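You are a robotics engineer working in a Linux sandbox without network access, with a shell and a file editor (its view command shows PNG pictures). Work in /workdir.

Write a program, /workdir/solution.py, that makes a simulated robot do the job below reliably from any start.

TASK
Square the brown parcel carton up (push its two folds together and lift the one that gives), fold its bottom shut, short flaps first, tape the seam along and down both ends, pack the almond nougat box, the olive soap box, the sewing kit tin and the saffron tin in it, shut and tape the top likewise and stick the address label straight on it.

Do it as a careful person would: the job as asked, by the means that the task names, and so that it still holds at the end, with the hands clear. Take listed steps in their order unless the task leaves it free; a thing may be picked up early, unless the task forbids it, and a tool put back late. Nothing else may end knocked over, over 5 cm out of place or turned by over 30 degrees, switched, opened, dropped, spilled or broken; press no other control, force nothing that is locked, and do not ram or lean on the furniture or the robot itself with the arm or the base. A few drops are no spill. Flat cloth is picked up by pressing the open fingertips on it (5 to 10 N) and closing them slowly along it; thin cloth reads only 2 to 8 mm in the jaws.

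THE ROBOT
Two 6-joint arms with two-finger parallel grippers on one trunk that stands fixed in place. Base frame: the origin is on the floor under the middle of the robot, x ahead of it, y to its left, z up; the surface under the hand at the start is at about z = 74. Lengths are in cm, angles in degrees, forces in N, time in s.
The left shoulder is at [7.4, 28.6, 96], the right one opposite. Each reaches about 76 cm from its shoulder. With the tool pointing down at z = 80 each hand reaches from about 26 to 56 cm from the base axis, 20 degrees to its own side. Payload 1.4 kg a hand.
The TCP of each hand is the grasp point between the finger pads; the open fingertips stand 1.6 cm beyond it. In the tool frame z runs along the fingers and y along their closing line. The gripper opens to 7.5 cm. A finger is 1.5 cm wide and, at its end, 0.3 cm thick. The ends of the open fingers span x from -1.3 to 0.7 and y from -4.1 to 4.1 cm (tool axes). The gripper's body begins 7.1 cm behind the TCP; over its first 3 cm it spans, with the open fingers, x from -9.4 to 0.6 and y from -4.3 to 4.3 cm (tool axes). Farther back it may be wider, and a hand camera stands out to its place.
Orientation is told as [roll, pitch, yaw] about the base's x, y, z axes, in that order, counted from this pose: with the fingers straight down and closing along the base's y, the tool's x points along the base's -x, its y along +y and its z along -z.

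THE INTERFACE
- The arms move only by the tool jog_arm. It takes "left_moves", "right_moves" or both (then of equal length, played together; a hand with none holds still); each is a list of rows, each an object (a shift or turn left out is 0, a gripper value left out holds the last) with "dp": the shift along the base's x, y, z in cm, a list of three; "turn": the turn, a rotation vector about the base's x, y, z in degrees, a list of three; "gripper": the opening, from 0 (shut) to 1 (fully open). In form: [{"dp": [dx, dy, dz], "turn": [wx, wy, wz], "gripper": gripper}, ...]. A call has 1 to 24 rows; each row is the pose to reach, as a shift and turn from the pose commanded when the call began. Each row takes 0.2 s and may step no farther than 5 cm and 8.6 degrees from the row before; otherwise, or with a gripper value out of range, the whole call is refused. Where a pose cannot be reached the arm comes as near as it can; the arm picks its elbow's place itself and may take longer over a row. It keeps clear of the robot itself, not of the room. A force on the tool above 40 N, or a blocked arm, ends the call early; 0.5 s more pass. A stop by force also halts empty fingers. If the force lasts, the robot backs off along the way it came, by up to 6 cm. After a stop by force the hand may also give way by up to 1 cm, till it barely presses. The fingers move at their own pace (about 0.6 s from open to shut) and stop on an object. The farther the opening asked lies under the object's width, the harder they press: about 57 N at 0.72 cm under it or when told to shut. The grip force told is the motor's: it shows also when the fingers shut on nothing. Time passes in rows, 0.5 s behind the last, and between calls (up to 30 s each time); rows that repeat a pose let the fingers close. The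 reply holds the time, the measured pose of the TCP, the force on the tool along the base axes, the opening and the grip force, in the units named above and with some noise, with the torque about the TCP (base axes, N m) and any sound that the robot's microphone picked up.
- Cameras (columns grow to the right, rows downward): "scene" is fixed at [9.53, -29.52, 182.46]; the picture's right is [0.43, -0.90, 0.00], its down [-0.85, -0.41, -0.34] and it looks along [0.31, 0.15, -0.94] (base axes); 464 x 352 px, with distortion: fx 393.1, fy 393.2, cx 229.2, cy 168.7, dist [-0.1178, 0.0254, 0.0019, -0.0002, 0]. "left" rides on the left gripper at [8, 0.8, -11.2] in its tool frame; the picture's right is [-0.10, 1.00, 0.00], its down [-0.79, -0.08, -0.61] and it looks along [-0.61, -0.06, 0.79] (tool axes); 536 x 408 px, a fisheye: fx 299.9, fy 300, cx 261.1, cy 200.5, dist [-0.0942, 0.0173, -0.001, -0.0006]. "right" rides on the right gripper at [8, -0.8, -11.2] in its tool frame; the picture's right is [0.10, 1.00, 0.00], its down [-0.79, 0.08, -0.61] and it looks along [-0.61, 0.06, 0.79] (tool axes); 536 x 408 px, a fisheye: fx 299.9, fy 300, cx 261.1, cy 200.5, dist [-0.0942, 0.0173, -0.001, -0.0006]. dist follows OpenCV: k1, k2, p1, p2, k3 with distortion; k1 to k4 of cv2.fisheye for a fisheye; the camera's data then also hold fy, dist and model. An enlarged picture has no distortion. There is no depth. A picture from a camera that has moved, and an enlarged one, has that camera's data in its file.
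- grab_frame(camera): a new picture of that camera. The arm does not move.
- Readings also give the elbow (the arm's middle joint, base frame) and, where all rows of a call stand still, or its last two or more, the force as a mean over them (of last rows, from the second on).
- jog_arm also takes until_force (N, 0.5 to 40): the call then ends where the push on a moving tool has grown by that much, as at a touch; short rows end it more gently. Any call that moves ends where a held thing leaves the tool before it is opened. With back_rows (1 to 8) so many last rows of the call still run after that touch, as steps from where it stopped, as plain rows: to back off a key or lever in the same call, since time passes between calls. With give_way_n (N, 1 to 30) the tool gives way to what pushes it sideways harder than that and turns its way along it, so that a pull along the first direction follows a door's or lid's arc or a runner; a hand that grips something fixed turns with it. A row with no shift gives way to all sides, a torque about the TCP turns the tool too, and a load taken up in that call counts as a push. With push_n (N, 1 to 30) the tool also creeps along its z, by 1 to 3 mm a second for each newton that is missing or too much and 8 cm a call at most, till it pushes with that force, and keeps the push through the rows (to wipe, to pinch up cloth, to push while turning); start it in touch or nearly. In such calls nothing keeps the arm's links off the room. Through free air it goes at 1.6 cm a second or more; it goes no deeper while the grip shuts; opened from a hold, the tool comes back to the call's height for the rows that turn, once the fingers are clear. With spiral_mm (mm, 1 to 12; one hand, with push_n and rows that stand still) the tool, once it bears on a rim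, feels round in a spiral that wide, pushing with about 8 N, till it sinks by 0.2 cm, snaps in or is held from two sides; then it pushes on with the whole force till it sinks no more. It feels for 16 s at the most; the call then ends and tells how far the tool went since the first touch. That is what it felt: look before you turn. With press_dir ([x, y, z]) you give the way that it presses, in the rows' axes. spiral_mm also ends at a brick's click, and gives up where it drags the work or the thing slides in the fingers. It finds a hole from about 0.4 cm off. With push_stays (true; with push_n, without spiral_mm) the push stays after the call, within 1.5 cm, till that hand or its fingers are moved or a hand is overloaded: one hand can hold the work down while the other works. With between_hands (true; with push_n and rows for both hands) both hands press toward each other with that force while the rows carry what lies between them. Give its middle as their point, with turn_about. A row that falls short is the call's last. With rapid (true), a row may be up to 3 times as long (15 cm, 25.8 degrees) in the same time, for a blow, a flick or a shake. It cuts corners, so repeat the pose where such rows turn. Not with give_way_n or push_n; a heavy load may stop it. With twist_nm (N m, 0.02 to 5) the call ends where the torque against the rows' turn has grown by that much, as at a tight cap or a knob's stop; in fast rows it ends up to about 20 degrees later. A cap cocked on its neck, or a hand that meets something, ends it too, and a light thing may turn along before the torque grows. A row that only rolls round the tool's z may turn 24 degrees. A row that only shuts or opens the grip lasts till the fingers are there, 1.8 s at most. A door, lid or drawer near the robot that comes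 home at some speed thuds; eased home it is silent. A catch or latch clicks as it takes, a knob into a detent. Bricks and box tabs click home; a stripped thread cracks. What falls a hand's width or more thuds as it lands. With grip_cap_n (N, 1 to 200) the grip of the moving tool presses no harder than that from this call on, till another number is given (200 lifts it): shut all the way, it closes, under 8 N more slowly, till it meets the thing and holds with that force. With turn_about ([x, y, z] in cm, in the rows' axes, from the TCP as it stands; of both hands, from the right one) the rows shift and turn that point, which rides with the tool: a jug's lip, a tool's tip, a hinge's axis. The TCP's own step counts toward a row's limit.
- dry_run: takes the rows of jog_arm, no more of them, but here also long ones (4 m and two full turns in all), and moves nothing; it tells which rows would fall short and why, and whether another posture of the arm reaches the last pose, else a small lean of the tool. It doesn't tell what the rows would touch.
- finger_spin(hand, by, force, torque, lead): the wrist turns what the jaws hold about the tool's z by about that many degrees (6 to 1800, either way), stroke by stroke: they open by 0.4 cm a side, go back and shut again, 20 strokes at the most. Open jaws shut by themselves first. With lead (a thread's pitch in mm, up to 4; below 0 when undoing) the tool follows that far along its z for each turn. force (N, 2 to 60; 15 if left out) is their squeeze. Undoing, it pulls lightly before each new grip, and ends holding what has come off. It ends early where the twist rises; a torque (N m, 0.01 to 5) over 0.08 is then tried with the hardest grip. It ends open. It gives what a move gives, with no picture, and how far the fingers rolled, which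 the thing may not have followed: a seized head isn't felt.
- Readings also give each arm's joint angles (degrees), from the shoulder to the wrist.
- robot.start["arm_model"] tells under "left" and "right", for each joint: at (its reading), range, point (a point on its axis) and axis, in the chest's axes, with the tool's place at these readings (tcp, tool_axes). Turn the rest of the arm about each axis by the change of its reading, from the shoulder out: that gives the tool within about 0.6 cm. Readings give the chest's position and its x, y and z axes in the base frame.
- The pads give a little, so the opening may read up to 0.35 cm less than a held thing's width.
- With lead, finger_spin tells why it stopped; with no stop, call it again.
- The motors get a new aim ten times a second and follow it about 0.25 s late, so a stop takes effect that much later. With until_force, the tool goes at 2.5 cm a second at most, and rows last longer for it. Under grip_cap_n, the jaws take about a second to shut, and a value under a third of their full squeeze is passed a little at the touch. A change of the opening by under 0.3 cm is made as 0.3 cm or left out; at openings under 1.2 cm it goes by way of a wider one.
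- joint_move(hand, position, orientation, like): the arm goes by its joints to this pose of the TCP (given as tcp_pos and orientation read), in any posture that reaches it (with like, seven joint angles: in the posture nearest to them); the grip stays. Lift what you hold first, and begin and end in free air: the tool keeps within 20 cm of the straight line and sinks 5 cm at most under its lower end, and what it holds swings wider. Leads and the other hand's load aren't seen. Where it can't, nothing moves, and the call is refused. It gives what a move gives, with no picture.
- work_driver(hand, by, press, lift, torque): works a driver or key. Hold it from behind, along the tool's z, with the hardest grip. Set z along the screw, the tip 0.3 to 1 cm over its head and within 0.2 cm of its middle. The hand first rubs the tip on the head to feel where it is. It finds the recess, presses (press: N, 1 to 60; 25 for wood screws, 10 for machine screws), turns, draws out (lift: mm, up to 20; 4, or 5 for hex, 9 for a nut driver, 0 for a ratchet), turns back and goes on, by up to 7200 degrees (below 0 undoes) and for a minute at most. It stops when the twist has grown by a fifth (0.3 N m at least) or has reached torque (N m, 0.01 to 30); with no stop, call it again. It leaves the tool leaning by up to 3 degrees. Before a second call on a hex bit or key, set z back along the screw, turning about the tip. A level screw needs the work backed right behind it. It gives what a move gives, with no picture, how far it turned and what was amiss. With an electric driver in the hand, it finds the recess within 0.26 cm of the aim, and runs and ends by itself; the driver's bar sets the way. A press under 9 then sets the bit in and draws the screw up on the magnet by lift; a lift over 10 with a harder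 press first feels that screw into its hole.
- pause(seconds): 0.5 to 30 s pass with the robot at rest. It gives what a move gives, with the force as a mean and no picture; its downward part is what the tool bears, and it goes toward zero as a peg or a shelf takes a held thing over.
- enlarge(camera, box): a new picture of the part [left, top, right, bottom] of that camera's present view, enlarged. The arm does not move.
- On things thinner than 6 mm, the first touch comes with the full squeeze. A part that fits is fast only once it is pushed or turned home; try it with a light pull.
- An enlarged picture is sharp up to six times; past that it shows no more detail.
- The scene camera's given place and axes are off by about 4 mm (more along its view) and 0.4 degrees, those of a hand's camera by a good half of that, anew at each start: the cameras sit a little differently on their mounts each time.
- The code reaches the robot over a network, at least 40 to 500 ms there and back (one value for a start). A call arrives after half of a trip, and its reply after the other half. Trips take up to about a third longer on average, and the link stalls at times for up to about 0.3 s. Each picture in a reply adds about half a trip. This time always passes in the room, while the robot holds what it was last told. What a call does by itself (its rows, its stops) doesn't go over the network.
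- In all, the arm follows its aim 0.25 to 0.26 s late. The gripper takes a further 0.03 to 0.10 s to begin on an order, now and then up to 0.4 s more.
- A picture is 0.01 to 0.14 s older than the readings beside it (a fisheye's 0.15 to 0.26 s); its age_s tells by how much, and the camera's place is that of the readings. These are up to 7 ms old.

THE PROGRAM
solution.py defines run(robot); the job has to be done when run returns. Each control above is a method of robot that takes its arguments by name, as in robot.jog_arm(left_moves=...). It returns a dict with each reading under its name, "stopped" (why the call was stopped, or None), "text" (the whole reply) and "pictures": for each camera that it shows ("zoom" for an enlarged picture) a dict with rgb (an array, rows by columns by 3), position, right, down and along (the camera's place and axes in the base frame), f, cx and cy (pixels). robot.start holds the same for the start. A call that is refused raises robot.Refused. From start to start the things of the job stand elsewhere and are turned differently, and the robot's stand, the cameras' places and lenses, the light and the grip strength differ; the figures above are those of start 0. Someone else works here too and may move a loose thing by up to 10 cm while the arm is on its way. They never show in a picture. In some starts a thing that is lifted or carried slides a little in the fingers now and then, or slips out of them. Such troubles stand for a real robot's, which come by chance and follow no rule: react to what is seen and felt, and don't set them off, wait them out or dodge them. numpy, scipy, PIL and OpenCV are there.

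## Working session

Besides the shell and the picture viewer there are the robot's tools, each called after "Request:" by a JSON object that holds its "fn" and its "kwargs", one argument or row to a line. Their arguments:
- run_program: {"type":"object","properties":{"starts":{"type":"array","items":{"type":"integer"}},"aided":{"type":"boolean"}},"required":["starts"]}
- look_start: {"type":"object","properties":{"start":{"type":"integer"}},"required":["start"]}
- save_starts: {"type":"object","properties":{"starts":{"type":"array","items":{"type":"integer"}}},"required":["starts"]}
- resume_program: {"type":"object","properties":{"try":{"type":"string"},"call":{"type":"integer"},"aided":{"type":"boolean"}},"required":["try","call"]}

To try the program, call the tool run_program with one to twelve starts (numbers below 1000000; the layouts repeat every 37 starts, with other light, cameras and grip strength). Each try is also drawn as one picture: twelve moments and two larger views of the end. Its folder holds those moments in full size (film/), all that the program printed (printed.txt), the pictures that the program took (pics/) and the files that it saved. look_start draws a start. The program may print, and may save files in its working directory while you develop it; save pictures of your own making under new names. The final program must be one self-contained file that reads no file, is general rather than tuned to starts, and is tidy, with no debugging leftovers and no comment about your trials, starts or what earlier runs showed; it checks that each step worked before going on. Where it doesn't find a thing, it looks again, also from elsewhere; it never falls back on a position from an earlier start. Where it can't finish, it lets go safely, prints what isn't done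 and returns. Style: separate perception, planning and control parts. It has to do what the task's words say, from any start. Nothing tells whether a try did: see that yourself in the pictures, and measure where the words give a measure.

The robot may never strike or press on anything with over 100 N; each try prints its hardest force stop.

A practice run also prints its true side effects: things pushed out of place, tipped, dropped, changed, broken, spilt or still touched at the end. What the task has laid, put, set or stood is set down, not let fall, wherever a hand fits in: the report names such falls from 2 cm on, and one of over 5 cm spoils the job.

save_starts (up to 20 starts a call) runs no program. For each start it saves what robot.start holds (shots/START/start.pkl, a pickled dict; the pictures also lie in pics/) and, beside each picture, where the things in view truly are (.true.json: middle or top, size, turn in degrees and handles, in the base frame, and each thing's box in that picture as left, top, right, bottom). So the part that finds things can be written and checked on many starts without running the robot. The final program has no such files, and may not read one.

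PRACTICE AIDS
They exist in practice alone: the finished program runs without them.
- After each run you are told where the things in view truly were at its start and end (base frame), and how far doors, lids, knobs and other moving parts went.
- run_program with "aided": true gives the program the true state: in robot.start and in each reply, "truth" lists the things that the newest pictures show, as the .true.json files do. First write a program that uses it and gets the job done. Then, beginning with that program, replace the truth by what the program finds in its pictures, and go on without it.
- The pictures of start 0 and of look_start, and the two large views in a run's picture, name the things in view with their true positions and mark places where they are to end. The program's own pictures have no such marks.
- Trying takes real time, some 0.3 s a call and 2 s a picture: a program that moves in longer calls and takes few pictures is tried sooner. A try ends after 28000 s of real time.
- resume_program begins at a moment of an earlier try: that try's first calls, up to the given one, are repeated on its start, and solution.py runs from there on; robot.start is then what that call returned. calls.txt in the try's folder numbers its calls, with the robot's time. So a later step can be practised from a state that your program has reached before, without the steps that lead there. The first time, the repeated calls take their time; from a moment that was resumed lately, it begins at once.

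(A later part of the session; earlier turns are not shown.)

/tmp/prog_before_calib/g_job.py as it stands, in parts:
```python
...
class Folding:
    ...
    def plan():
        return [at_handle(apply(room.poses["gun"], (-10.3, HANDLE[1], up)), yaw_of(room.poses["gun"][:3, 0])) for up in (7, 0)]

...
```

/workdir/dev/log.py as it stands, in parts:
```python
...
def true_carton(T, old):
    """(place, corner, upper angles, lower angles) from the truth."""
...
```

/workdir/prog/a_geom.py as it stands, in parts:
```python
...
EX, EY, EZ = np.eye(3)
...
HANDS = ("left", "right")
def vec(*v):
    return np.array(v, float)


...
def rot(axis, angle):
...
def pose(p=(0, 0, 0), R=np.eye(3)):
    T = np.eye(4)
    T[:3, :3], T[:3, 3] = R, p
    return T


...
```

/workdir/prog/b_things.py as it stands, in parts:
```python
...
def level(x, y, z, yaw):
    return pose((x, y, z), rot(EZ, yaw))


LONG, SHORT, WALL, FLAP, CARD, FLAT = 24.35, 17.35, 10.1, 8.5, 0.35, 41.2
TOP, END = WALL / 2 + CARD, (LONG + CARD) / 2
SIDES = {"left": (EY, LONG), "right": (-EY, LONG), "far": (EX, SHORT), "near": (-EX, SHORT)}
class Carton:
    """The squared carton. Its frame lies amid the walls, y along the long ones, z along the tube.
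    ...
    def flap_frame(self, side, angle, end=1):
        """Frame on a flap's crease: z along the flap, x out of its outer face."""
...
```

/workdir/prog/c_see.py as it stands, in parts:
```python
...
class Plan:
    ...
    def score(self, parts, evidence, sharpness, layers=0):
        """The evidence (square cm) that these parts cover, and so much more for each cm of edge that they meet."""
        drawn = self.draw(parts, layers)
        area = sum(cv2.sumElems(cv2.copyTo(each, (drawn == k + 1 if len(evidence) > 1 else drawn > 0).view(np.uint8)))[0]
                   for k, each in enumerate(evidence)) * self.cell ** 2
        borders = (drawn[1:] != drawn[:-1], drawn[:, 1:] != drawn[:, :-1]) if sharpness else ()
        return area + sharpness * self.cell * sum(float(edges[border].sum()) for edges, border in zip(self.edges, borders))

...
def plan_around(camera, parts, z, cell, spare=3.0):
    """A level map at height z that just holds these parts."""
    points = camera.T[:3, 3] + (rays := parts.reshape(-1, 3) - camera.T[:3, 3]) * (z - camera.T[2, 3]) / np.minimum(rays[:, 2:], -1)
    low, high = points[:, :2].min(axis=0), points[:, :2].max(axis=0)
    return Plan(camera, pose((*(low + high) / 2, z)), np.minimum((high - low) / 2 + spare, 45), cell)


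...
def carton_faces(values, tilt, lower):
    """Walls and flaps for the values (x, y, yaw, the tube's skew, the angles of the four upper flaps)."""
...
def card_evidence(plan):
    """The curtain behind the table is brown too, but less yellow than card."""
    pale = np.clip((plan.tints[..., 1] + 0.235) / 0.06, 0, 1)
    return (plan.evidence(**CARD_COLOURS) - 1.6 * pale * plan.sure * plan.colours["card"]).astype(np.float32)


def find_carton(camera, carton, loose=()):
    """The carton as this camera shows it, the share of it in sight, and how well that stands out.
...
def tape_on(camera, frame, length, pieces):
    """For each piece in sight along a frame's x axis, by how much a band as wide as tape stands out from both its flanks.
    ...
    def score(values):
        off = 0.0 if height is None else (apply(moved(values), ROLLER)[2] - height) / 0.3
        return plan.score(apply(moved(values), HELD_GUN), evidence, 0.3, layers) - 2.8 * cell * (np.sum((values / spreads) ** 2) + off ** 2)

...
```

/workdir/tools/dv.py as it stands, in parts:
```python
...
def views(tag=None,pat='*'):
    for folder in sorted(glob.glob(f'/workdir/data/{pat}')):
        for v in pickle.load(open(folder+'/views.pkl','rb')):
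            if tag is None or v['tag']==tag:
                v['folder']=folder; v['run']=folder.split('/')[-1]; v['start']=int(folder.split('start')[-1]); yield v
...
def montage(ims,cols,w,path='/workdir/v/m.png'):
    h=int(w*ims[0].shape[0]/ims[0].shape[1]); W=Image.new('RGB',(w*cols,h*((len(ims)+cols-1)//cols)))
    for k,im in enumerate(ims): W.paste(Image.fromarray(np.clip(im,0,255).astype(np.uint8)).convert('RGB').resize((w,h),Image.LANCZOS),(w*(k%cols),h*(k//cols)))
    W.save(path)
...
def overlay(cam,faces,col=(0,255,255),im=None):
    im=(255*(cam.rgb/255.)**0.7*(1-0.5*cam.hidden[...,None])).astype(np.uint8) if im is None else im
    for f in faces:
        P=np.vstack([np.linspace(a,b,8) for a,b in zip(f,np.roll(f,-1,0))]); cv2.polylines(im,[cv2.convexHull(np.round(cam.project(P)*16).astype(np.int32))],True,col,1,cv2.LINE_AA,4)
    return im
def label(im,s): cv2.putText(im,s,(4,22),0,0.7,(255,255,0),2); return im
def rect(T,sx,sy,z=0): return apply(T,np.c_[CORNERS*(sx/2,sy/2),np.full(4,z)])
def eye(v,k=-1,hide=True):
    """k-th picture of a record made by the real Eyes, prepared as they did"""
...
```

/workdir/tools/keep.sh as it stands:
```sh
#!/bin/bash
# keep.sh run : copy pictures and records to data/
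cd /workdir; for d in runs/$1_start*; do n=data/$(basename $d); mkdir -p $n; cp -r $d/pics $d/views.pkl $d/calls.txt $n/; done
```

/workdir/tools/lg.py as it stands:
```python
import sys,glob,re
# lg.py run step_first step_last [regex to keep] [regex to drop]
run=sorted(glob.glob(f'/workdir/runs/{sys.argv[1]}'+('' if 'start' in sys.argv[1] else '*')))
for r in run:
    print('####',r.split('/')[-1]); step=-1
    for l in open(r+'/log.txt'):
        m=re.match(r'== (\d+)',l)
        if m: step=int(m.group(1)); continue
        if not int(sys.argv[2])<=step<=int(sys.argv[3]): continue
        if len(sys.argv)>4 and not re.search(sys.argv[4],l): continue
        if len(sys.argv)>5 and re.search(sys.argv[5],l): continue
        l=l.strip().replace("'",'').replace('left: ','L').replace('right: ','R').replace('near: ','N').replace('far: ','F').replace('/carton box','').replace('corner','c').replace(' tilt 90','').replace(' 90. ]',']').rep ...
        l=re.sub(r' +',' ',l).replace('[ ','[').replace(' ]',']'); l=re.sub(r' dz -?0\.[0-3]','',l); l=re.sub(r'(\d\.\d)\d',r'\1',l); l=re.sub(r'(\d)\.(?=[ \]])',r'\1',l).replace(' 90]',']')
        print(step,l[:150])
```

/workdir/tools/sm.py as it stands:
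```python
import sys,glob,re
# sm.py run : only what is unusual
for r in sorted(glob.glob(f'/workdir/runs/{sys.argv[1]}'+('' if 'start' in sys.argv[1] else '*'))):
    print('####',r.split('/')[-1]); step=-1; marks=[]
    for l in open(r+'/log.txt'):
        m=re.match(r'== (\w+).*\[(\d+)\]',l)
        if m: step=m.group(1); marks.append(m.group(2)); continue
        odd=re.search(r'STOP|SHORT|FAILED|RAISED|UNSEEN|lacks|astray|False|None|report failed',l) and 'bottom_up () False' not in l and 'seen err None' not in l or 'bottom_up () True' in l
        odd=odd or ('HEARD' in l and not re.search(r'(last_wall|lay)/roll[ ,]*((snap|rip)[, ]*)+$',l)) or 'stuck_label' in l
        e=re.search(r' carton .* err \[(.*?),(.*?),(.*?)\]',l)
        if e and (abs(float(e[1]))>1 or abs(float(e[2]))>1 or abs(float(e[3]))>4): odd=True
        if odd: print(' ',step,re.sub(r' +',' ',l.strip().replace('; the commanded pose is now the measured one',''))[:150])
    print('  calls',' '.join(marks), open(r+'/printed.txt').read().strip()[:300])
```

Request:
{"fn": "run_program", "kwargs": {
  "starts": [66,49,47,59],
  "aided": true
}}

```text
start 66: the program ran to its end; ended at 1362 s after 466 calls; force stops 0; side effects: none; picture: runs/144_start66/film.png
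truly, at the start (base frame, cm): brown parcel carton middle [38.3, -5.0, 74.2], turned -77.0 degrees; almond nougat box middle [31.3, -47.3, 75.3], turned 60.0 degrees; brown parcel carton inside top [33.9, -6.0, 82.8], turned -77.0 degrees; olive soap box middle [50.0, -51.3, 75.7], turned -160.0 degrees; sewing kit tin middle [55.1, -37.9, 75.2], turned -77.0 degrees; saffron tin middle [45.3, -39.0, 75.2], turned -180.0 degrees; address label middle [37.3, 31.7, 81.5], turned -92.0 degrees; label feeder middle [39.9, 31.6, 77.7], turned -92.0 degrees; brown parcel carton back bottom flap middle [33.1, -23.7, 75.2], turned to 0.0 degrees (shut 90.0, open 0.0); red tape gun middle [45.6, 16.0, 76.9], turned -1.0 degrees; brown parcel carton back wall middle [42.2, -21.5, 75.2], turned to 178.0 degrees (shut 90.0, open 0.0); brown parcel carton back top flap middle [51.3, -19.4, 75.2], turned to 0.0 degrees (shut 90.0, open 0.0); brown parcel carton front bottom flap middle [29.2, -7.1, 74.2], turned to 0.0 degrees (shut 90.0, open 0.0); brown parcel carton left bottom flap middle [28.7, -3.6, 74.9], turned to 0.0 degrees (shut 90.0, open 0.0); softener insert middle [37.5, -63.6, 75.9], turned -87.0 degrees; brown parcel carton left wall middle [37.5, -1.6, 74.9], turned to 2.0 degrees (shut 90.0, open 0.0)
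truly, at the end (base frame, cm): brown parcel carton middle [50.0, -3.8, 79.2], turned -93.0 degrees; address label middle [36.7, -3.3, 84.5], turned 177.0 degrees; label feeder middle [39.9, 31.6, 77.7], turned -92.0 degrees; softener insert middle [37.5, -63.6, 75.9], turned -87.0 degrees; brown parcel carton left top flap middle [41.9, 4.3, 83.9], turned to 89.9 degrees (shut 90.0, open 0.0); brown parcel carton left wall middle [42.0, 8.6, 79.2], turned to 88.1 degrees (shut 90.0, open 0.0); red tape gun middle [46.3, 17.3, 76.9], turned -4.0 degrees; brown parcel carton back top flap middle [36.9, -3.5, 84.3], turned to 90.2 degrees (shut 90.0, open 0.0); drawer front panel middle [33.3, -80.0, 77.6], turned -90.0 degrees; brown parcel carton back wall middle [32.6, -3.3, 79.2], turned to 91.9 degrees (shut 90.0, open 0.0)
truly, parts that move: brown parcel carton back bottom flap turns from 90 (shut) to 0 (open) degrees: 0 at the start, -5.3 to 90.5 on the way, 90 at the end; brown parcel carton back wall turns from 90 (shut) to 0 (open) degrees: 178 at the start, 45 to 178 on the way, 91.9 at the end; brown parcel carton back top flap turns from 90 (shut) to 0 (open) degrees: 0 at the start, -1.1 to 90.3 on the way, 90.2 at the end; brown parcel carton front bottom flap turns from 90 (shut) to 0 (open) degrees: 0 at the start, -1.4 to 90.4 on the way, 90 at the end; brown parcel carton left bottom flap turns from 90 (shut) to 0 (open) degrees: 0 at the start, 0 to 158.2 on the way, 89.7 at the end; brown parcel carton left wall turns from 90 (shut) to 0 (open) degrees: 2 at the start, 2 to 135 on the way, 88.1 at the end; brown parcel carton left top flap turns from 90 (shut) to 0 (open) degrees: 0 at the start, 0 to 111.9 on the way, 89.9 at the end; brown parcel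 carton front top flap turns from 90 (shut) to 0 (open) degrees: 0 at the start, -2.4 to 90.3 on the way, 90.2 at the end

start 49: the program ran to its end; ended at 459 s after 149 calls; force stops 0; side effects: none; picture: runs/144_start49/film.png
truly, at the start (base frame, cm): brown parcel carton middle [44.3, -0.8, 74.2], turned -83.0 degrees; almond nougat box middle [33.3, -48.8, 75.3], turned 73.0 degrees; brown parcel carton inside top [39.9, -1.4, 82.8], turned -83.0 degrees; olive soap box middle [34.8, -37.3, 75.7], turned 41.0 degrees; sewing kit tin middle [63.1, -33.4, 75.2], turned -97.0 degrees; saffron tin middle [45.7, -43.6, 75.2], turned 94.0 degrees; address label middle [39.0, 35.5, 81.5], turned -86.0 degrees; label feeder middle [41.6, 35.7, 77.7], turned -86.0 degrees; brown parcel carton back bottom flap middle [37.2, -18.9, 75.2], turned to 0.0 degrees (shut 90.0, open 0.0); brown parcel carton back wall middle [46.5, -17.6, 75.2], turned to 178.0 degrees (shut 90.0, open 0.0); brown parcel carton back top flap middle [55.8, -16.4, 75.2], turned to 0.0 degrees (shut 90.0, open 0.0); red tape gun middle [44.9, 20.9, 76.9], turned -2.0 degrees; brown parcel carton front bottom flap middle [35.0, -2.0, 74.2], turned to 0.0 degrees (shut 90.0, open 0.0); brown parcel carton left bottom flap middle [35.0, 1.5, 74.9], turned to 0.0 degrees (shut 90.0, open 0.0); brown parcel carton left wall middle [43.9, 2.7, 74.9], turned to 2.0 degrees (shut 90.0, open 0.0); softener insert middle [37.5, -58.6, 75.9], turned -87.0 degrees
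truly, at the end (base frame, cm): brown parcel carton middle [37.3, 6.1, 87.6], turned -141.0 degrees; almond nougat box middle [33.3, -48.8, 75.3], turned 73.0 degrees; brown parcel carton inside top [42.8, -0.7, 92.1], turned -141.0 degrees; olive soap box middle [34.8, -37.3, 75.7], turned 41.0 degrees; sewing kit tin middle [63.1, -33.4, 75.2], turned -97.0 degrees; saffron tin middle [45.7, -43.6, 75.2], turned 94.0 degrees; address label middle [39.0, 35.5, 81.5], turned -86.0 degrees; brown parcel carton left bottom flap middle [48.6, 4.2, 91.6], turned to 100.3 degrees (shut 90.0, open 0.0); brown parcel carton right bottom flap middle [36.4, -6.0, 91.4], turned to 102.5 degrees (shut 90.0, open 0.0); brown parcel carton right wall middle [33.0, -8.6, 87.6], turned to 87.7 degrees (shut 90.0, open 0.0); brown parcel carton left wall middle [52.0, 6.7, 87.6], turned to 87.7 degrees (shut 90.0, open 0.0); brown parcel carton front bottom flap middle [37.3, 6.1, 97.0], turned to 0.0 degrees (shut 90.0, open 0.0); brown parcel carton back bottom flap middle [47.7, -7.9, 97.0], turned to 0.1 degrees (shut 90.0, open 0.0); brown parcel carton back wall middle [47.7, -7.9, 87.6], turned to 92.3 degrees (shut 90.0, open 0.0); brown parcel carton right top flap middle [33.0, -8.5, 78.7], turned to -0.0 degrees (shut 90.0, open 0.0); brown parcel carton left top flap middle [52.0, 6.7, 78.7], turned to -0.0 degrees (shut 90.0, open 0.0)
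truly, parts that move: brown parcel carton back bottom flap turns from 90 (shut) to 0 (open) degrees: 0 at the start, -5.3 to 0.1 on the way, 0.1 at the end; brown parcel carton back wall turns from 90 (shut) to 0 (open) degrees: 178 at the start, 45 to 178 on the way, 92.3 at the end; brown parcel carton back top flap turns from 90 (shut) to 0 (open) degrees: 0 at the start, 0 to 0.1 on the way, 0.1 at the end; brown parcel carton front bottom flap turns from 90 (shut) to 0 (open) degrees: 0 at the start, 0 to 1.1 on the way, 0 at the end; brown parcel carton left bottom flap turns from 90 (shut) to 0 (open) degrees: 0 at the start, 0 to 156.1 on the way, 100.3 at the end; brown parcel carton left wall turns from 90 (shut) to 0 (open) degrees: 2 at the start, 2 to 135 on the way, 87.7 at the end; brown parcel carton left top flap turns from 90 (shut) to 0 (open) degrees: 0 at the start, 0 to 0 on the way, -0 at the end; brown parcel carton front top flap turns from 90 (shut) to 0 (open) degrees: 0 at the start, 0 to 1.4 on the way, 1.3 at the end
FAILED fold the bottom shut Failure('the short flaps do not stay folded')

start 47: the program ran to its end; ended at 1437 s after 465 calls; force stops 0; side effects: none; picture: runs/144_start47/film.png
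truly, at the start (base frame, cm): almond nougat box middle [34.5, -34.9, 75.3], turned -104.0 degrees; brown parcel carton inside top [45.1, 9.9, 82.8], turned -90.0 degrees; olive soap box middle [30.1, -21.5, 75.7], turned -97.0 degrees; sewing kit tin middle [45.3, -25.1, 75.2], turned -86.0 degrees; saffron tin middle [55.6, -36.8, 75.2], turned -65.0 degrees; address label middle [42.2, 49.2, 81.5], turned -95.0 degrees; label feeder middle [44.8, 49.0, 77.7], turned -95.0 degrees; red tape gun middle [41.8, 32.2, 76.9], turned 0.0 degrees; softener insert middle [37.5, -48.6, 75.9], turned -87.0 degrees; drawer front panel middle [33.3, -65.0, 77.6], turned -90.0 degrees; liquid detergent gate middle [50.0, -49.0, 76.8], turned -85.0 degrees; brown parcel carton left bottom flap middle [40.5, 13.4, 74.9], turned to 0.0 degrees (shut 90.0, open 0.0); soap drawer body middle [49.6, -65.0, 76.4], turned -90.0 degrees; brown parcel carton front bottom flap middle [40.2, 9.9, 74.2], turned to 0.0 degrees (shut 90.0, open 0.0); brown parcel carton left wall middle [49.5, 13.4, 74.9], turned to 2.0 degrees (shut 90.0, open 0.0); bleach insert middle [36.5, -80.9, 75.9], turned -94.0 degrees
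truly, at the end (base frame, cm): brown parcel carton middle [50.8, 5.7, 79.2], turned -86.0 degrees; address label middle [37.1, 5.0, 84.5], turned -178.0 degrees; brown parcel carton left top flap middle [41.8, 12.6, 83.9], turned to 89.9 degrees (shut 90.0, open 0.0); brown parcel carton left wall middle [41.3, 16.9, 79.2], turned to 87.8 degrees (shut 90.0, open 0.0); brown parcel carton back top flap middle [37.9, 4.1, 84.3], turned to 90.2 degrees (shut 90.0, open 0.0); red tape gun middle [41.8, 32.1, 76.9], turned -2.0 degrees; brown parcel carton back wall middle [33.5, 3.8, 79.2], turned to 92.2 degrees (shut 90.0, open 0.0); brown parcel carton front top flap middle [46.5, 5.4, 84.3], turned to 90.2 degrees (shut 90.0, open 0.0); label feeder middle [44.8, 49.0, 77.7], turned -95.0 degrees; brown parcel carton right top flap middle [42.6, -3.2, 83.0], turned to 101.6 degrees (shut 90.0, open 0.0)
truly, parts that move: brown parcel carton left bottom flap turns from 90 (shut) to 0 (open) degrees: 0 at the start, -0.1 to 152.6 on the way, 89.7 at the end; brown parcel carton front bottom flap turns from 90 (shut) to 0 (open) degrees: 0 at the start, -1.5 to 90.3 on the way, 90 at the end; brown parcel carton left wall turns from 90 (shut) to 0 (open) degrees: 2 at the start, 2 to 135 on the way, 87.8 at the end; brown parcel carton back bottom flap turns from 90 (shut) to 0 (open) degrees: 0 at the start, -4.3 to 90.5 on the way, 90 at the end; brown parcel carton left top flap turns from 90 (shut) to 0 (open) degrees: 0 at the start, -0.1 to 111.9 on the way, 89.9 at the end; brown parcel carton front top flap turns from 90 (shut) to 0 (open) degrees: 0 at the start, -2.2 to 90.3 on the way, 90.2 at the end; brown parcel carton right bottom flap turns from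 90 (shut) to 0 (open) degrees: -0 at the start, -0.9 to 163.7 on the way, 89.7 at the end; brown parcel carton back wall turns from 90 (shut) to 0 (open) degrees: 178 at the start, 45 to 178 on the way, 92.2 at the end

start 59: the program ran to its end; ended at 2100 s after 700 calls; force stops 0; side effects: none; picture: runs/144_start59/film.png
truly, at the start (base frame, cm): almond nougat box middle [21.7, -51.0, 75.3], turned -176.0 degrees; brown parcel carton inside top [33.4, -0.5, 82.8], turned -82.0 degrees; olive soap box middle [34.6, -35.3, 75.7], turned 50.0 degrees; sewing kit tin middle [55.5, -34.3, 75.2], turned -117.0 degrees; saffron tin middle [41.5, -45.6, 75.2], turned -112.0 degrees; address label middle [32.8, 36.0, 81.5], turned -89.0 degrees; brown parcel carton left bottom flap middle [28.4, 2.3, 74.9], turned to 0.0 degrees (shut 90.0, open 0.0); brown parcel carton front bottom flap middle [28.5, -1.2, 74.2], turned to 0.0 degrees (shut 90.0, open 0.0); brown parcel carton back bottom flap middle [30.7, -18.0, 75.2], turned to 0.0 degrees (shut 90.0, open 0.0); brown parcel carton left wall middle [37.3, 3.5, 74.9], turned to 2.0 degrees (shut 90.0, open 0.0); brown parcel carton back wall middle [40.0, -16.8, 75.2], turned to 178.0 degrees (shut 90.0, open 0.0); brown parcel carton left top flap middle [46.2, 4.7, 74.9], turned to 0.0 degrees (shut 90.0, open 0.0); brown parcel carton front top flap middle [47.1, 1.3, 74.2], turned to 0.0 degrees (shut 90.0, open 0.0); red tape gun middle [36.3, 21.6, 76.9], turned 1.0 degrees; brown parcel carton back top flap middle [49.3, -15.6, 75.2], turned to 0.0 degrees (shut 90.0, open 0.0); softener insert middle [32.5, -58.6, 75.9], turned -87.0 degrees
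truly, at the end (base frame, cm): brown parcel carton middle [42.7, -5.3, 79.2], turned -140.0 degrees; address label middle [32.8, 36.0, 81.5], turned -89.0 degrees; label feeder middle [35.4, 36.1, 77.7], turned -89.0 degrees; red tape gun middle [36.1, 21.8, 76.9], turned -1.0 degrees; brown parcel carton back top flap middle [33.8, 4.2, 84.3], turned to 90.2 degrees (shut 90.0, open 0.0); brown parcel carton back wall middle [31.0, 7.5, 79.2], turned to 92.2 degrees (shut 90.0, open 0.0); brown parcel carton left top flap middle [43.0, 6.1, 83.9], turned to 90.0 degrees (shut 90.0, open 0.0); brown parcel carton left wall middle [46.2, 9.0, 79.2], turned to 87.8 degrees (shut 90.0, open 0.0); brown parcel carton right top flap middle [30.7, -3.9, 83.0], turned to 101.7 degrees (shut 90.0, open 0.0); brown parcel carton front top flap middle [39.9, -2.0, 84.3], turned to 90.2 degrees (shut 90.0, open 0.0)
truly, parts that move: brown parcel carton left bottom flap turns from 90 (shut) to 0 (open) degrees: 0 at the start, 0 to 152.5 on the way, 89.7 at the end; brown parcel carton front bottom flap turns from 90 (shut) to 0 (open) degrees: 0 at the start, -0.7 to 90.3 on the way, 90 at the end; brown parcel carton back bottom flap turns from 90 (shut) to 0 (open) degrees: 0 at the start, -4.8 to 90.5 on the way, 90 at the end; brown parcel carton left wall turns from 90 (shut) to 0 (open) degrees: 2 at the start, 2 to 135 on the way, 87.8 at the end; brown parcel carton back wall turns from 90 (shut) to 0 (open) degrees: 178 at the start, 45 to 178 on the way, 92.2 at the end; brown parcel carton left top flap turns from 90 (shut) to 0 (open) degrees: 0 at the start, 0 to 117.7 on the way, 90 at the end; brown parcel carton front top flap turns from 90 (shut) to 0 (open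) degrees: 0 at the start, -1.6 to 90.3 on the way, 90.2 at the end; brown parcel carton back top flap turns from 90 (shut) to 0 (open) degrees: 0 at the start, -0.1 to 90.3 on the way, 90.2 at the end
FAILED tape the top Failure('the tape does not cover the seam')
```

```bash
cd /workdir && export OMP_NUM_THREADS=1 OPENBLAS_NUM_THREADS=1; tools/keep.sh 144; python3 tools/sm.py 144; python3 tools/lg.py 144_start49 2 2 | tail -12
```

```text
#### 144_start47
  3 STOP 166 tape_seam/take_gun stopped in row 4 (left hand): the arm was blocked
  6 [265] close_look soap UNSEEN
  10 STOP 377 tape_seam/take_gun stopped in row 4 (left hand): the arm was blocked
  11 [465] stuck_label [-5.3, 0.4, 5.8] -2 true [-5.1, 0.7, 5.1] -2 tilt 0
  calls 1 61 80 158 222 247 260 273 286 297 368 431 465 
#### 144_start49
  2 [129] flaps_stay (('left', 'right'), 95) False
  2 [138] flaps_stay (('left', 'right'), 95) False
  2 [147] flaps_stay (('left', 'right'), 95) False
  2 FAILED 149 Failure('the short flaps do not stay folded') fold_bottom:2351 < run:2927
  calls 1 59 85 FAILED fold the bottom shut Failure('the short flaps do not stay folded')
#### 144_start59
  4 STOP 238 lay_down/swing_over stopped in row 17 (right hand): the arm was blocked
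  9 [405] carton settle [36.6, -0.2, -47.5, 90.0] moved [-1.4, -1.2, -1.5] err [-0.6, -1.1, -0.9] corner 90/87.7 tilt 90 dz -0.4 {'near': 53, 'left': 89, 
  10 HEARD 436 first_wall/roll rip, snap, rip
  10 [470] taped () False
  10 [536] taped () False
  10 [611] taped () False
  10 HEARD 650 first_wall/roll rip, snap, rip
  10 [684] taped () False
  10 FAILED 700 Failure('the tape does not cover the seam') tape_seam:2622 < run:2927
  calls 1 62 81 167 234 259 280 292 306 319 412 FAILED tape the top Failure('the tape does not cover the seam')
#### 144_start66
  3 STOP 163 tape_seam/take_gun stopped in row 10 (left hand): the held thing left the tool
  9 SHORT 366 slide/travel right row 22 (row 22: the arm would meet the robot's body; short by 0.4 cm and 1.0 degrees)
  10 HEARD 394 first_wall/roll rip, snap, rip
  11 [466] stuck_label [-4.7, -0.1, 5.8] 0 true [-4.6, 0.2, 5.1] 0 tilt 0
  calls 1 57 83 157 231 251 262 273 285 296 372 434 466 
#### 144_start49
2 [98] carton fold_bottom [42.2,-0.8,-52.4,90.0] moved [0.1,0.2,-0.5] err [-0.1,-0.1,0.3] c 89/89.2 {N1,L0,R0}
2 [107] carton fold_bottom [42.2,-0.8,-51.7,90.0] moved [0.0,0.0,0.8] err [-0.1,0.0,0.8] c 89/88.8 {N1,L0,R21}
2 [116] carton fold_bottom [42.8,-0.8,-51.4,90.0] moved [0.7,0.0,0.3] err [0.4,0.4,0.9] c 88/88.3 {N1,L22,R21}
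2 [129] carton fold_bottom [42.3,-1.0,-50.8,90.0] moved [-0.5,-0.2,0.6] err [-0.2,-0.2,1.3] c 88/87.7 {N0,L102,R103}
2 [129] flaps_stay ((left,right),95) False
2 [138] carton fold_bottom [42.4,-1.0,-51.1,90.0] moved [0.1,0.0,-0.3] err [-0.1,-0.1,1.0] c 88/87.7 {N0,L101,R102}
2 [138] flaps_stay ((left,right),95) False
2 [147] carton fold_bottom [42.6,-0.9,-51.1,90.0] moved [0.1,0.1,0.0] err [-0.0,-0.1,1.0] c 87/87.7 {N0,L100,R102}
2 [147] flaps_stay ((left,right),95) False
2 FAILED 149 Failure(the short flaps do not stay folded) fold_bottom:2351 < run:2927
```

```bash
cd /workdir && export OMP_NUM_THREADS=1 OPENBLAS_NUM_THREADS=1; sed -n '/^def carton_faces/,/^def tape_on/p' prog/c_see.py; sed -n '/^    def draw/,/^def locate/p' prog/c_see.py | tail -n +8; cat > /tmp/v4.py <<'E'
exec(open('/workdir/tools/dv.py').read())
ims=[]
for v in views('carton','144_start49'):
    if v['n']<125: continue
    c=eye(v); old=Carton(*v['before']['room']['carton']); f,sh,con=find_carton(c,old,('left','right'))
    print(v['n'],f.place,f.upper,sh,con,c.T[:3,3])
    ims.append(label(overlay(c,[rect(f.flap_frame(s,f.upper[s])@pose((0,0,FLAP/2),rot(EY,90)),FLAP,17) for s in HANDS]),str(v['n']))); 
    if len(ims)==1: ims.append(c.rgb)
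montage(ims[:2],2,600)
E
python3 /tmp/v4.py
```

```text
def carton_faces(values, tilt, lower):
    """Walls and flaps for the values (x, y, yaw, the tube's skew, the angles of the four upper flaps)."""
    faces = []
    for (out, across), angle in zip(SIDES.values(), values[4:]):
        crease = out * across / 2 + np.outer((-1, 1), (-out[1], out[0], 0)) * (LONG + SHORT - across) / 2
        top, bottom = (crease + end * (WALL / 2 + CARD * abs(out[0])) * EZ for end in (1, -1))
        tip, foot = top + FLAP * (EZ * cosd(angle) - out * sind(angle)), bottom - FLAP * (EZ * cosd(lower) + out * sind(lower))
        faces += [(*top, *tip), (*top, *bottom), (*bottom, *foot)] if lower else [(*top, *tip), (*top, *foot)]
    shear = np.array([(cosd(values[3]), -sind(values[3]), 0), (0, 1, 0), (0, 0, 1)])
    return apply(Carton((*values[:3], tilt), 0, lower).T, np.array(faces) @ shear)


def card_evidence(plan):
    """The curtain behind the table is brown too, but less yellow than card."""
    pale = np.clip((plan.tints[..., 1] + 0.235) / 0.06, 0, 1)
    return (plan.evidence(**CARD_COLOURS) - 1.6 * pale * plan.sure * plan.colours["card"]).astype(np.float32)


def find_carton(camera, carton, loose=()):
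    """The carton as this camera shows it, the share of it in sight, and how well that stands out.

    The loose flaps may stand at any angle, the others near the angles that they are thought to have."""
    tilt, z = carton.place[3], carton.T[2, 3]
    expected = vec(*carton.place[:3], 0, *carton.upper.values())
    costs = vec(0, 0, 0, 0.4, *(0.02 if side in loose else 0.3 for side in SIDES))

    def shape(values):
        return carton_faces(values, tilt, carton.lower)

    def scoring(plan, sharpness):
        evidence = [card_evidence(plan)]
        return lambda values: plan.score(shape(values), evidence, sharpness) - costs @ np.abs(values - expected)

    plan = Plan(camera, pose(carton.T[:3, 3]), 45, 0.8)
    values = locate(plan, shape, expected, range(-84, 85, 7), card_evidence(plan), 3.0)
    skewing = 0.0 if carton.lower else 2.0
    values = climb(scoring(plan, 0), values, (1, 1, 3, 2 * skewing, 0, 0, 0, 0), 2)
    plan = plan_around(camera, shape(values), z, 0.2, 5)
    score = scoring(plan, 0.7)
    values = climb(score, values, (0.5, 0.5, 1.5, skewing, 6, 6, 6, 6), 2)
    for k in (4 + list(SIDES).index(side) for side in loose):
        values = max((np.r_[values[:k], angle, values[k + 1:]] for angle in (values[k], *range(-8, 111, 4))), key=score)
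    values = climb(score, values, (0.4, 0.4, 1.2, skewing, 4, 4, 4, 4), 3)
    found = Carton((*values[:3], tilt), dict(zip(SIDES, np.round(values[4:]).astype(int))), carton.lower, values[3])
    return found, *plan.match(shape(values), card_evidence(plan))


def tape_on(camera, frame, length, pieces):

    def score(self, parts, evidence, sharpness, layers=0):
        """The evidence (square cm) that these parts cover, and so much more for each cm of edge that they meet."""
        drawn = self.draw(parts, layers)
        area = sum(cv2.sumElems(cv2.copyTo(each, (drawn == k + 1 if len(evidence) > 1 else drawn > 0).view(np.uint8)))[0]
                   for k, each in enumerate(evidence)) * self.cell ** 2
        borders = (drawn[1:] != drawn[:-1], drawn[:, 1:] != drawn[:, :-1]) if sharpness else ()
        return area + sharpness * self.cell * sum(float(edges[border].sum()) for edges, border in zip(self.edges, borders))

    def best_shift(self, parts, evidence, cost):
        """The shift of these parts that best sets evidence off from its surroundings, at this cost a cm, and its score."""
        inside, rim = (self.draw(parts) > 0).astype(np.uint8), max(2, round(1.2 / self.cell))
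        around = cv2.dilate(inside, np.ones((3, 3)), iterations=rim)
        left, top, width, height = cv2.boundingRect(around)
        if not width:
            return np.zeros(2), -np.inf
        stamp = (1.6 * inside - 0.6 * around)[top:top + height, left:left + width] * self.cell ** 2
        scores = cv2.filter2D(evidence - 0.5 * ~self.seen + 0.5, -1, stamp, anchor=(width // 2, height // 2),
                              borderType=cv2.BORDER_CONSTANT)
        shifts = (self.points - self.points[top + height // 2, left + width // 2])[..., :2]
        scores = scores - cost * np.linalg.norm(shifts, axis=-1)
        best = np.unravel_index(np.argmax(scores), scores.shape)
        return shifts[best], scores[best]

    def match(self, parts, evidence, layers=0, first=None):
        """How much of these parts, or of the first few, is in sight, and how well that much stands out (1: fully)."""
        drawn = self.draw(parts, layers)
        inside = ((drawn > 0) & (drawn <= (first or len(parts)))).astype(np.uint8)
        rim = cv2.dilate(inside, np.ones((3, 3)), iterations=round(1.2 / self.cell)) - inside
        inner, outer = (np.vdot(evidence, mask) / max(np.vdot(self.sure, mask), 1) for mask in (inside, rim))
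        return np.vdot(self.sure, inside) / max(inside.sum(), 1), (inner - outer) / 2


def climb(score, values, steps, rounds):
    """The values near these that score best. The steps, tried singly and in pairs, are halved in each round."""
    values, best = vec(*values), score(vec(*values))
    single = [move for move in np.diag(vec(*steps)) if move.any()]
    pairs = [a + sign * b for a, b in itertools.combinations(single[:4], 2) for sign in (1, -1)]
    for scale in 0.5 ** np.arange(rounds):
        for sweep in range(8):
            before = best
            for move, sign in itertools.product(single + pairs, (scale, -scale)):
                while (trial := score(values + sign * move)) > best:
                    values, best = values + sign * move, trial
            if best == before:
                break
    return values


def home_in(score, spreads, rounds=16, count=90):
    """The values that score best, found by drawing ever closer swarms of them, at first this widely around zero."""
    dice, middle, root = np.random.default_rng(0), np.zeros(len(spreads)), np.diag(spreads)
    for _ in range(rounds):
        swarm = middle + dice.standard_normal((count, len(middle))) @ root.T
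        best = swarm[np.argsort([-score(values) for values in swarm])[:count // 6]]
        root = np.linalg.cholesky(0.35 * root @ root.T + 0.65 * (best - middle).T @ (best - middle) / len(best))
        middle = best.mean(axis=0)
    return middle


def locate(plan, shape, values, turns, evidence, cost):
129 [ 42.35  -1.   -50.8   90.  ] {'left': np.int64(29), 'right': np.int64(100), 'far': np.int64(0), 'near': np.int64(0)} 0.9849922261161981 0.6905506 [ -0.64 -35.59 212.44]
138 [ 42.45  -1.   -51.1   90.  ] {'left': np.int64(29), 'right': np.int64(100), 'far': np.int64(0), 'near': np.int64(-1)} 0.983234609375 0.6923332 [ -0.64 -35.59 212.44]
147 [ 42.55  -0.9  -51.1   90.  ] {'left': np.int64(29), 'right': np.int64(103), 'far': np.int64(0), 'near': np.int64(-1)} 0.9840060221222876 0.69038045 [ -0.64 -35.59 212.44]
```

View /workdir/v/m.png

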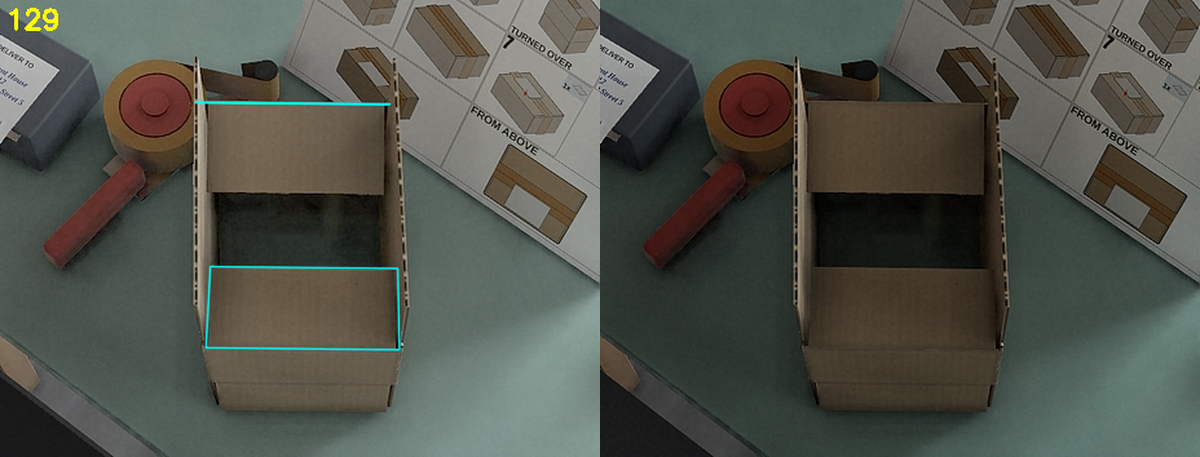

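```bash
cd /workdir && export OMP_NUM_THREADS=1 OPENBLAS_NUM_THREADS=1; cat > /tmp/v5.py <<'E'
exec(open('/workdir/tools/dv.py').read())
for v in views('carton','1[2-4]*'):
    if 'before' not in v or 'mounts' not in v['before'] or 'flaps_stay' not in v.get('phase',''): continue
    if v['run']=='144_start49' and v['n']>130: continue
    old=Carton(*v['before']['room']['carton']); new=Carton(*v['room']['carton'])
    sides=('near','far') if old.upper['near']>45 else (('left','right') if old.upper['left']==95 else ('right',))
    try: c=eye(v)
    except Exception as e: continue
    tc=true_carton(v['truth'],new)
    vals=vec(*new.place[:3],new.skew,*new.upper.values())
    shape=lambda x: carton_faces(x,90,new.lower); plan=plan_around(c,shape(vals),new.T[2,3],0.2,5); ev=[card_evidence(plan)]
    out=''
    for s in sides:
        k=4+list(SIDES).index(s); A=np.arange(-8,111,4); S=np.array([plan.score(shape(np.r_[vals[:k],a,vals[k+1:]]),ev,0.7) for a in A]); lim=old.upper[s]-17
        out+=f' {s[0]} {tc[2].get(s)}/{new.upper[s]}:{S[A>lim].max()-S[A<=lim].max():.0f}'
    print(v['run'][:3],v['start'],out,end=' |')
E
python3 /tmp/v5.py; echo; python3 tools/lg.py 144_start59 10 10 | head -16;  cat > /tmp/v2.py <<'E'
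exec(open('/workdir/tools/dv.py').read())
ims=[]
for v in list(views('taped',sys.argv[1]))[1:]:
    carton=Carton(*v['room']['carton']); print(v['n'],v['pics'])
for v in [v for v in views('carton',sys.argv[1]) if 'taped' in v['phase']][1:]:
    carton=Carton(*v['room']['carton']); c=eye(v); F=carton.T @ level(0, 0, TOP + CARD, 90)
    t=tape_on(c,F,LONG-1.2,18); print(v['n'],np.round(t,2))
    ims.append(label(overlay(c,[rect(F,LONG-1.2,14)]),f"{v['n']}"))
montage(ims[:4],2,600)
E
python3 /tmp/v2.py 144_start59
```

```text
138 35  l 91/97:23 r 99/100:0 |138 35  n 53/56:40 f 53/53:40 |138 35  n 53/55:10 f 53/52:28 |138 47  l 100/106:2 r 101/101:9 |138 47  n 53/53:30 f 53/54:37 |138 47  n 53/53:21 f 53/53:36 |138 52  l 94/96:12 r 100/99:5 |138 52  n 53/56:43 f 53/53:36 |138 52  n 52/56:30 f None/53:15 |138 54  l 104/110:35 r 104/103:3 |138 54  n 53/55:39 f None/52:37 |138 54  n 52/54:21 f None/52:29 |142 1  l 103/120:32 r 103/102:4 |142 1  n 53/52:35 f 53/54:39 |142 1  n 52/51:4 f None/55:28 |142 52  l 94/99:9 r 100/99:8 |142 52  n 53/57:39 f 53/53:31 |142 52  n 53/81:29 f None/53:15 |142 8  l 106/110:34 r 106/103:3 |142 8  n 53/51:33 f None/53:38 |142 8  n 52/54:18 f None/52:26 |143 11  l 94/108:26 r 99/95:3 |143 11  n 53/51:28 f None/54:29 |143 11  n 53/54:7 f None/52:24 |143 29  l 93/103:29 r 99/98:3 |143 29  n 53/54:35 f None/54:41 |143 29  n 53/55:9 f None/54:29 |143 36  l 95/100:30 r 96/94:4 |143 36  n 53/54:20 f None/53:37 |143 36  n 53/55:17 f None/52:30 |143 41  l 93/98:7 r 98/98:2 |143 41  n 53/54:22 f 53/52:29 |144 47  l 92/96:8 r 99/98:3 |144 47  n 53/56:28 f 53/52:36 |144 47  n 53/53:14 f 53/52:38 |144 49  l 102/29:-3 r 103/100:2 |144 59  l 92/95:11 r 100/99:10 |144 59  n 53/54:46 f 53/55:44 |144 59  n 53/54:33 f 53/54:37 |144 66  l 104/106:29 r 104/101:1 |144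 66  n 53/54:33 f None/54:39 |144 66  n 52/54:6 f None/53:29 |
#### 144_start59
10 [414] close_look gun [35.8,21.5] -0 err [0.1,-0.1,0.0] -0
10 [416] close_look gun [35.9,21.8] 0 err [0.2,0.2,0.0] 0
10 [422] gun_grip [-9.8,-1.3,0.2] -11.4 true [-10.0,-1.5,-0.2] -11.4 roller err [-0.4,-0.0,0.0]
10 [430] sight_roller read err [-0.7,0.2,0.2] seen err [0.1,0.5,-0.3] true n 0.6
10 [432] gun_grip [-9.9,-1.3,0.2] -9.4 true [-10.1,-1.4,-0.5] -11.3 roller err [0.2,0.1,0.1]
10 [433] sight_roller read err [0.1,0.2,0.1] seen err [0.1,0.2,-0.4] true n -0.0
10 HEARD 436 first_wall/roll rip,snap,rip
10 HEARD 437 lay/roll snap,rip
10 [443] sight_roller read err [0.4,-1.0,-0.2] seen err [0.5,-1.3,0.3] true n -0.5
10 [445] sight_roller read err [0.5,-1.3,-0.5] seen err [0.5,-1.4,0.0] true n -1.3
10 [447] sight_roller read err [0.5,-0.9,-1.1] seen err None true n -1.4
10 HEARD 452 lay/roll snap,rip,rip
10 HEARD 453 last_wall/roll snap
10 [463] gun_grip [-9.8,-1.2,0.3] 41.2 true [-10.8,-1.5,-0.7] 45.0 roller err [-2.2,-0.2,1.7]
10 [470] carton tape_seam [36.8,0.5,-48.6,90.0] moved [0.2,0.3,-0.3] err [-0.2,-0.5,-1.5] c 90/87.8 dz -0.4 {N90,L90,R102,F90} {N90}
470 []
536 []
611 []
684 []
470 [0.49 0.49 0.49 0.49 0.49 0.49 0.15]
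536 [0.48 0.48 0.48 0.49 0.49 0.49 0.13]
611 [0.48 0.49 0.49 0.49 0.49 0.49 0.22]
684 [0.49 0.49 0.48 0.49 0.49 0.25]
```

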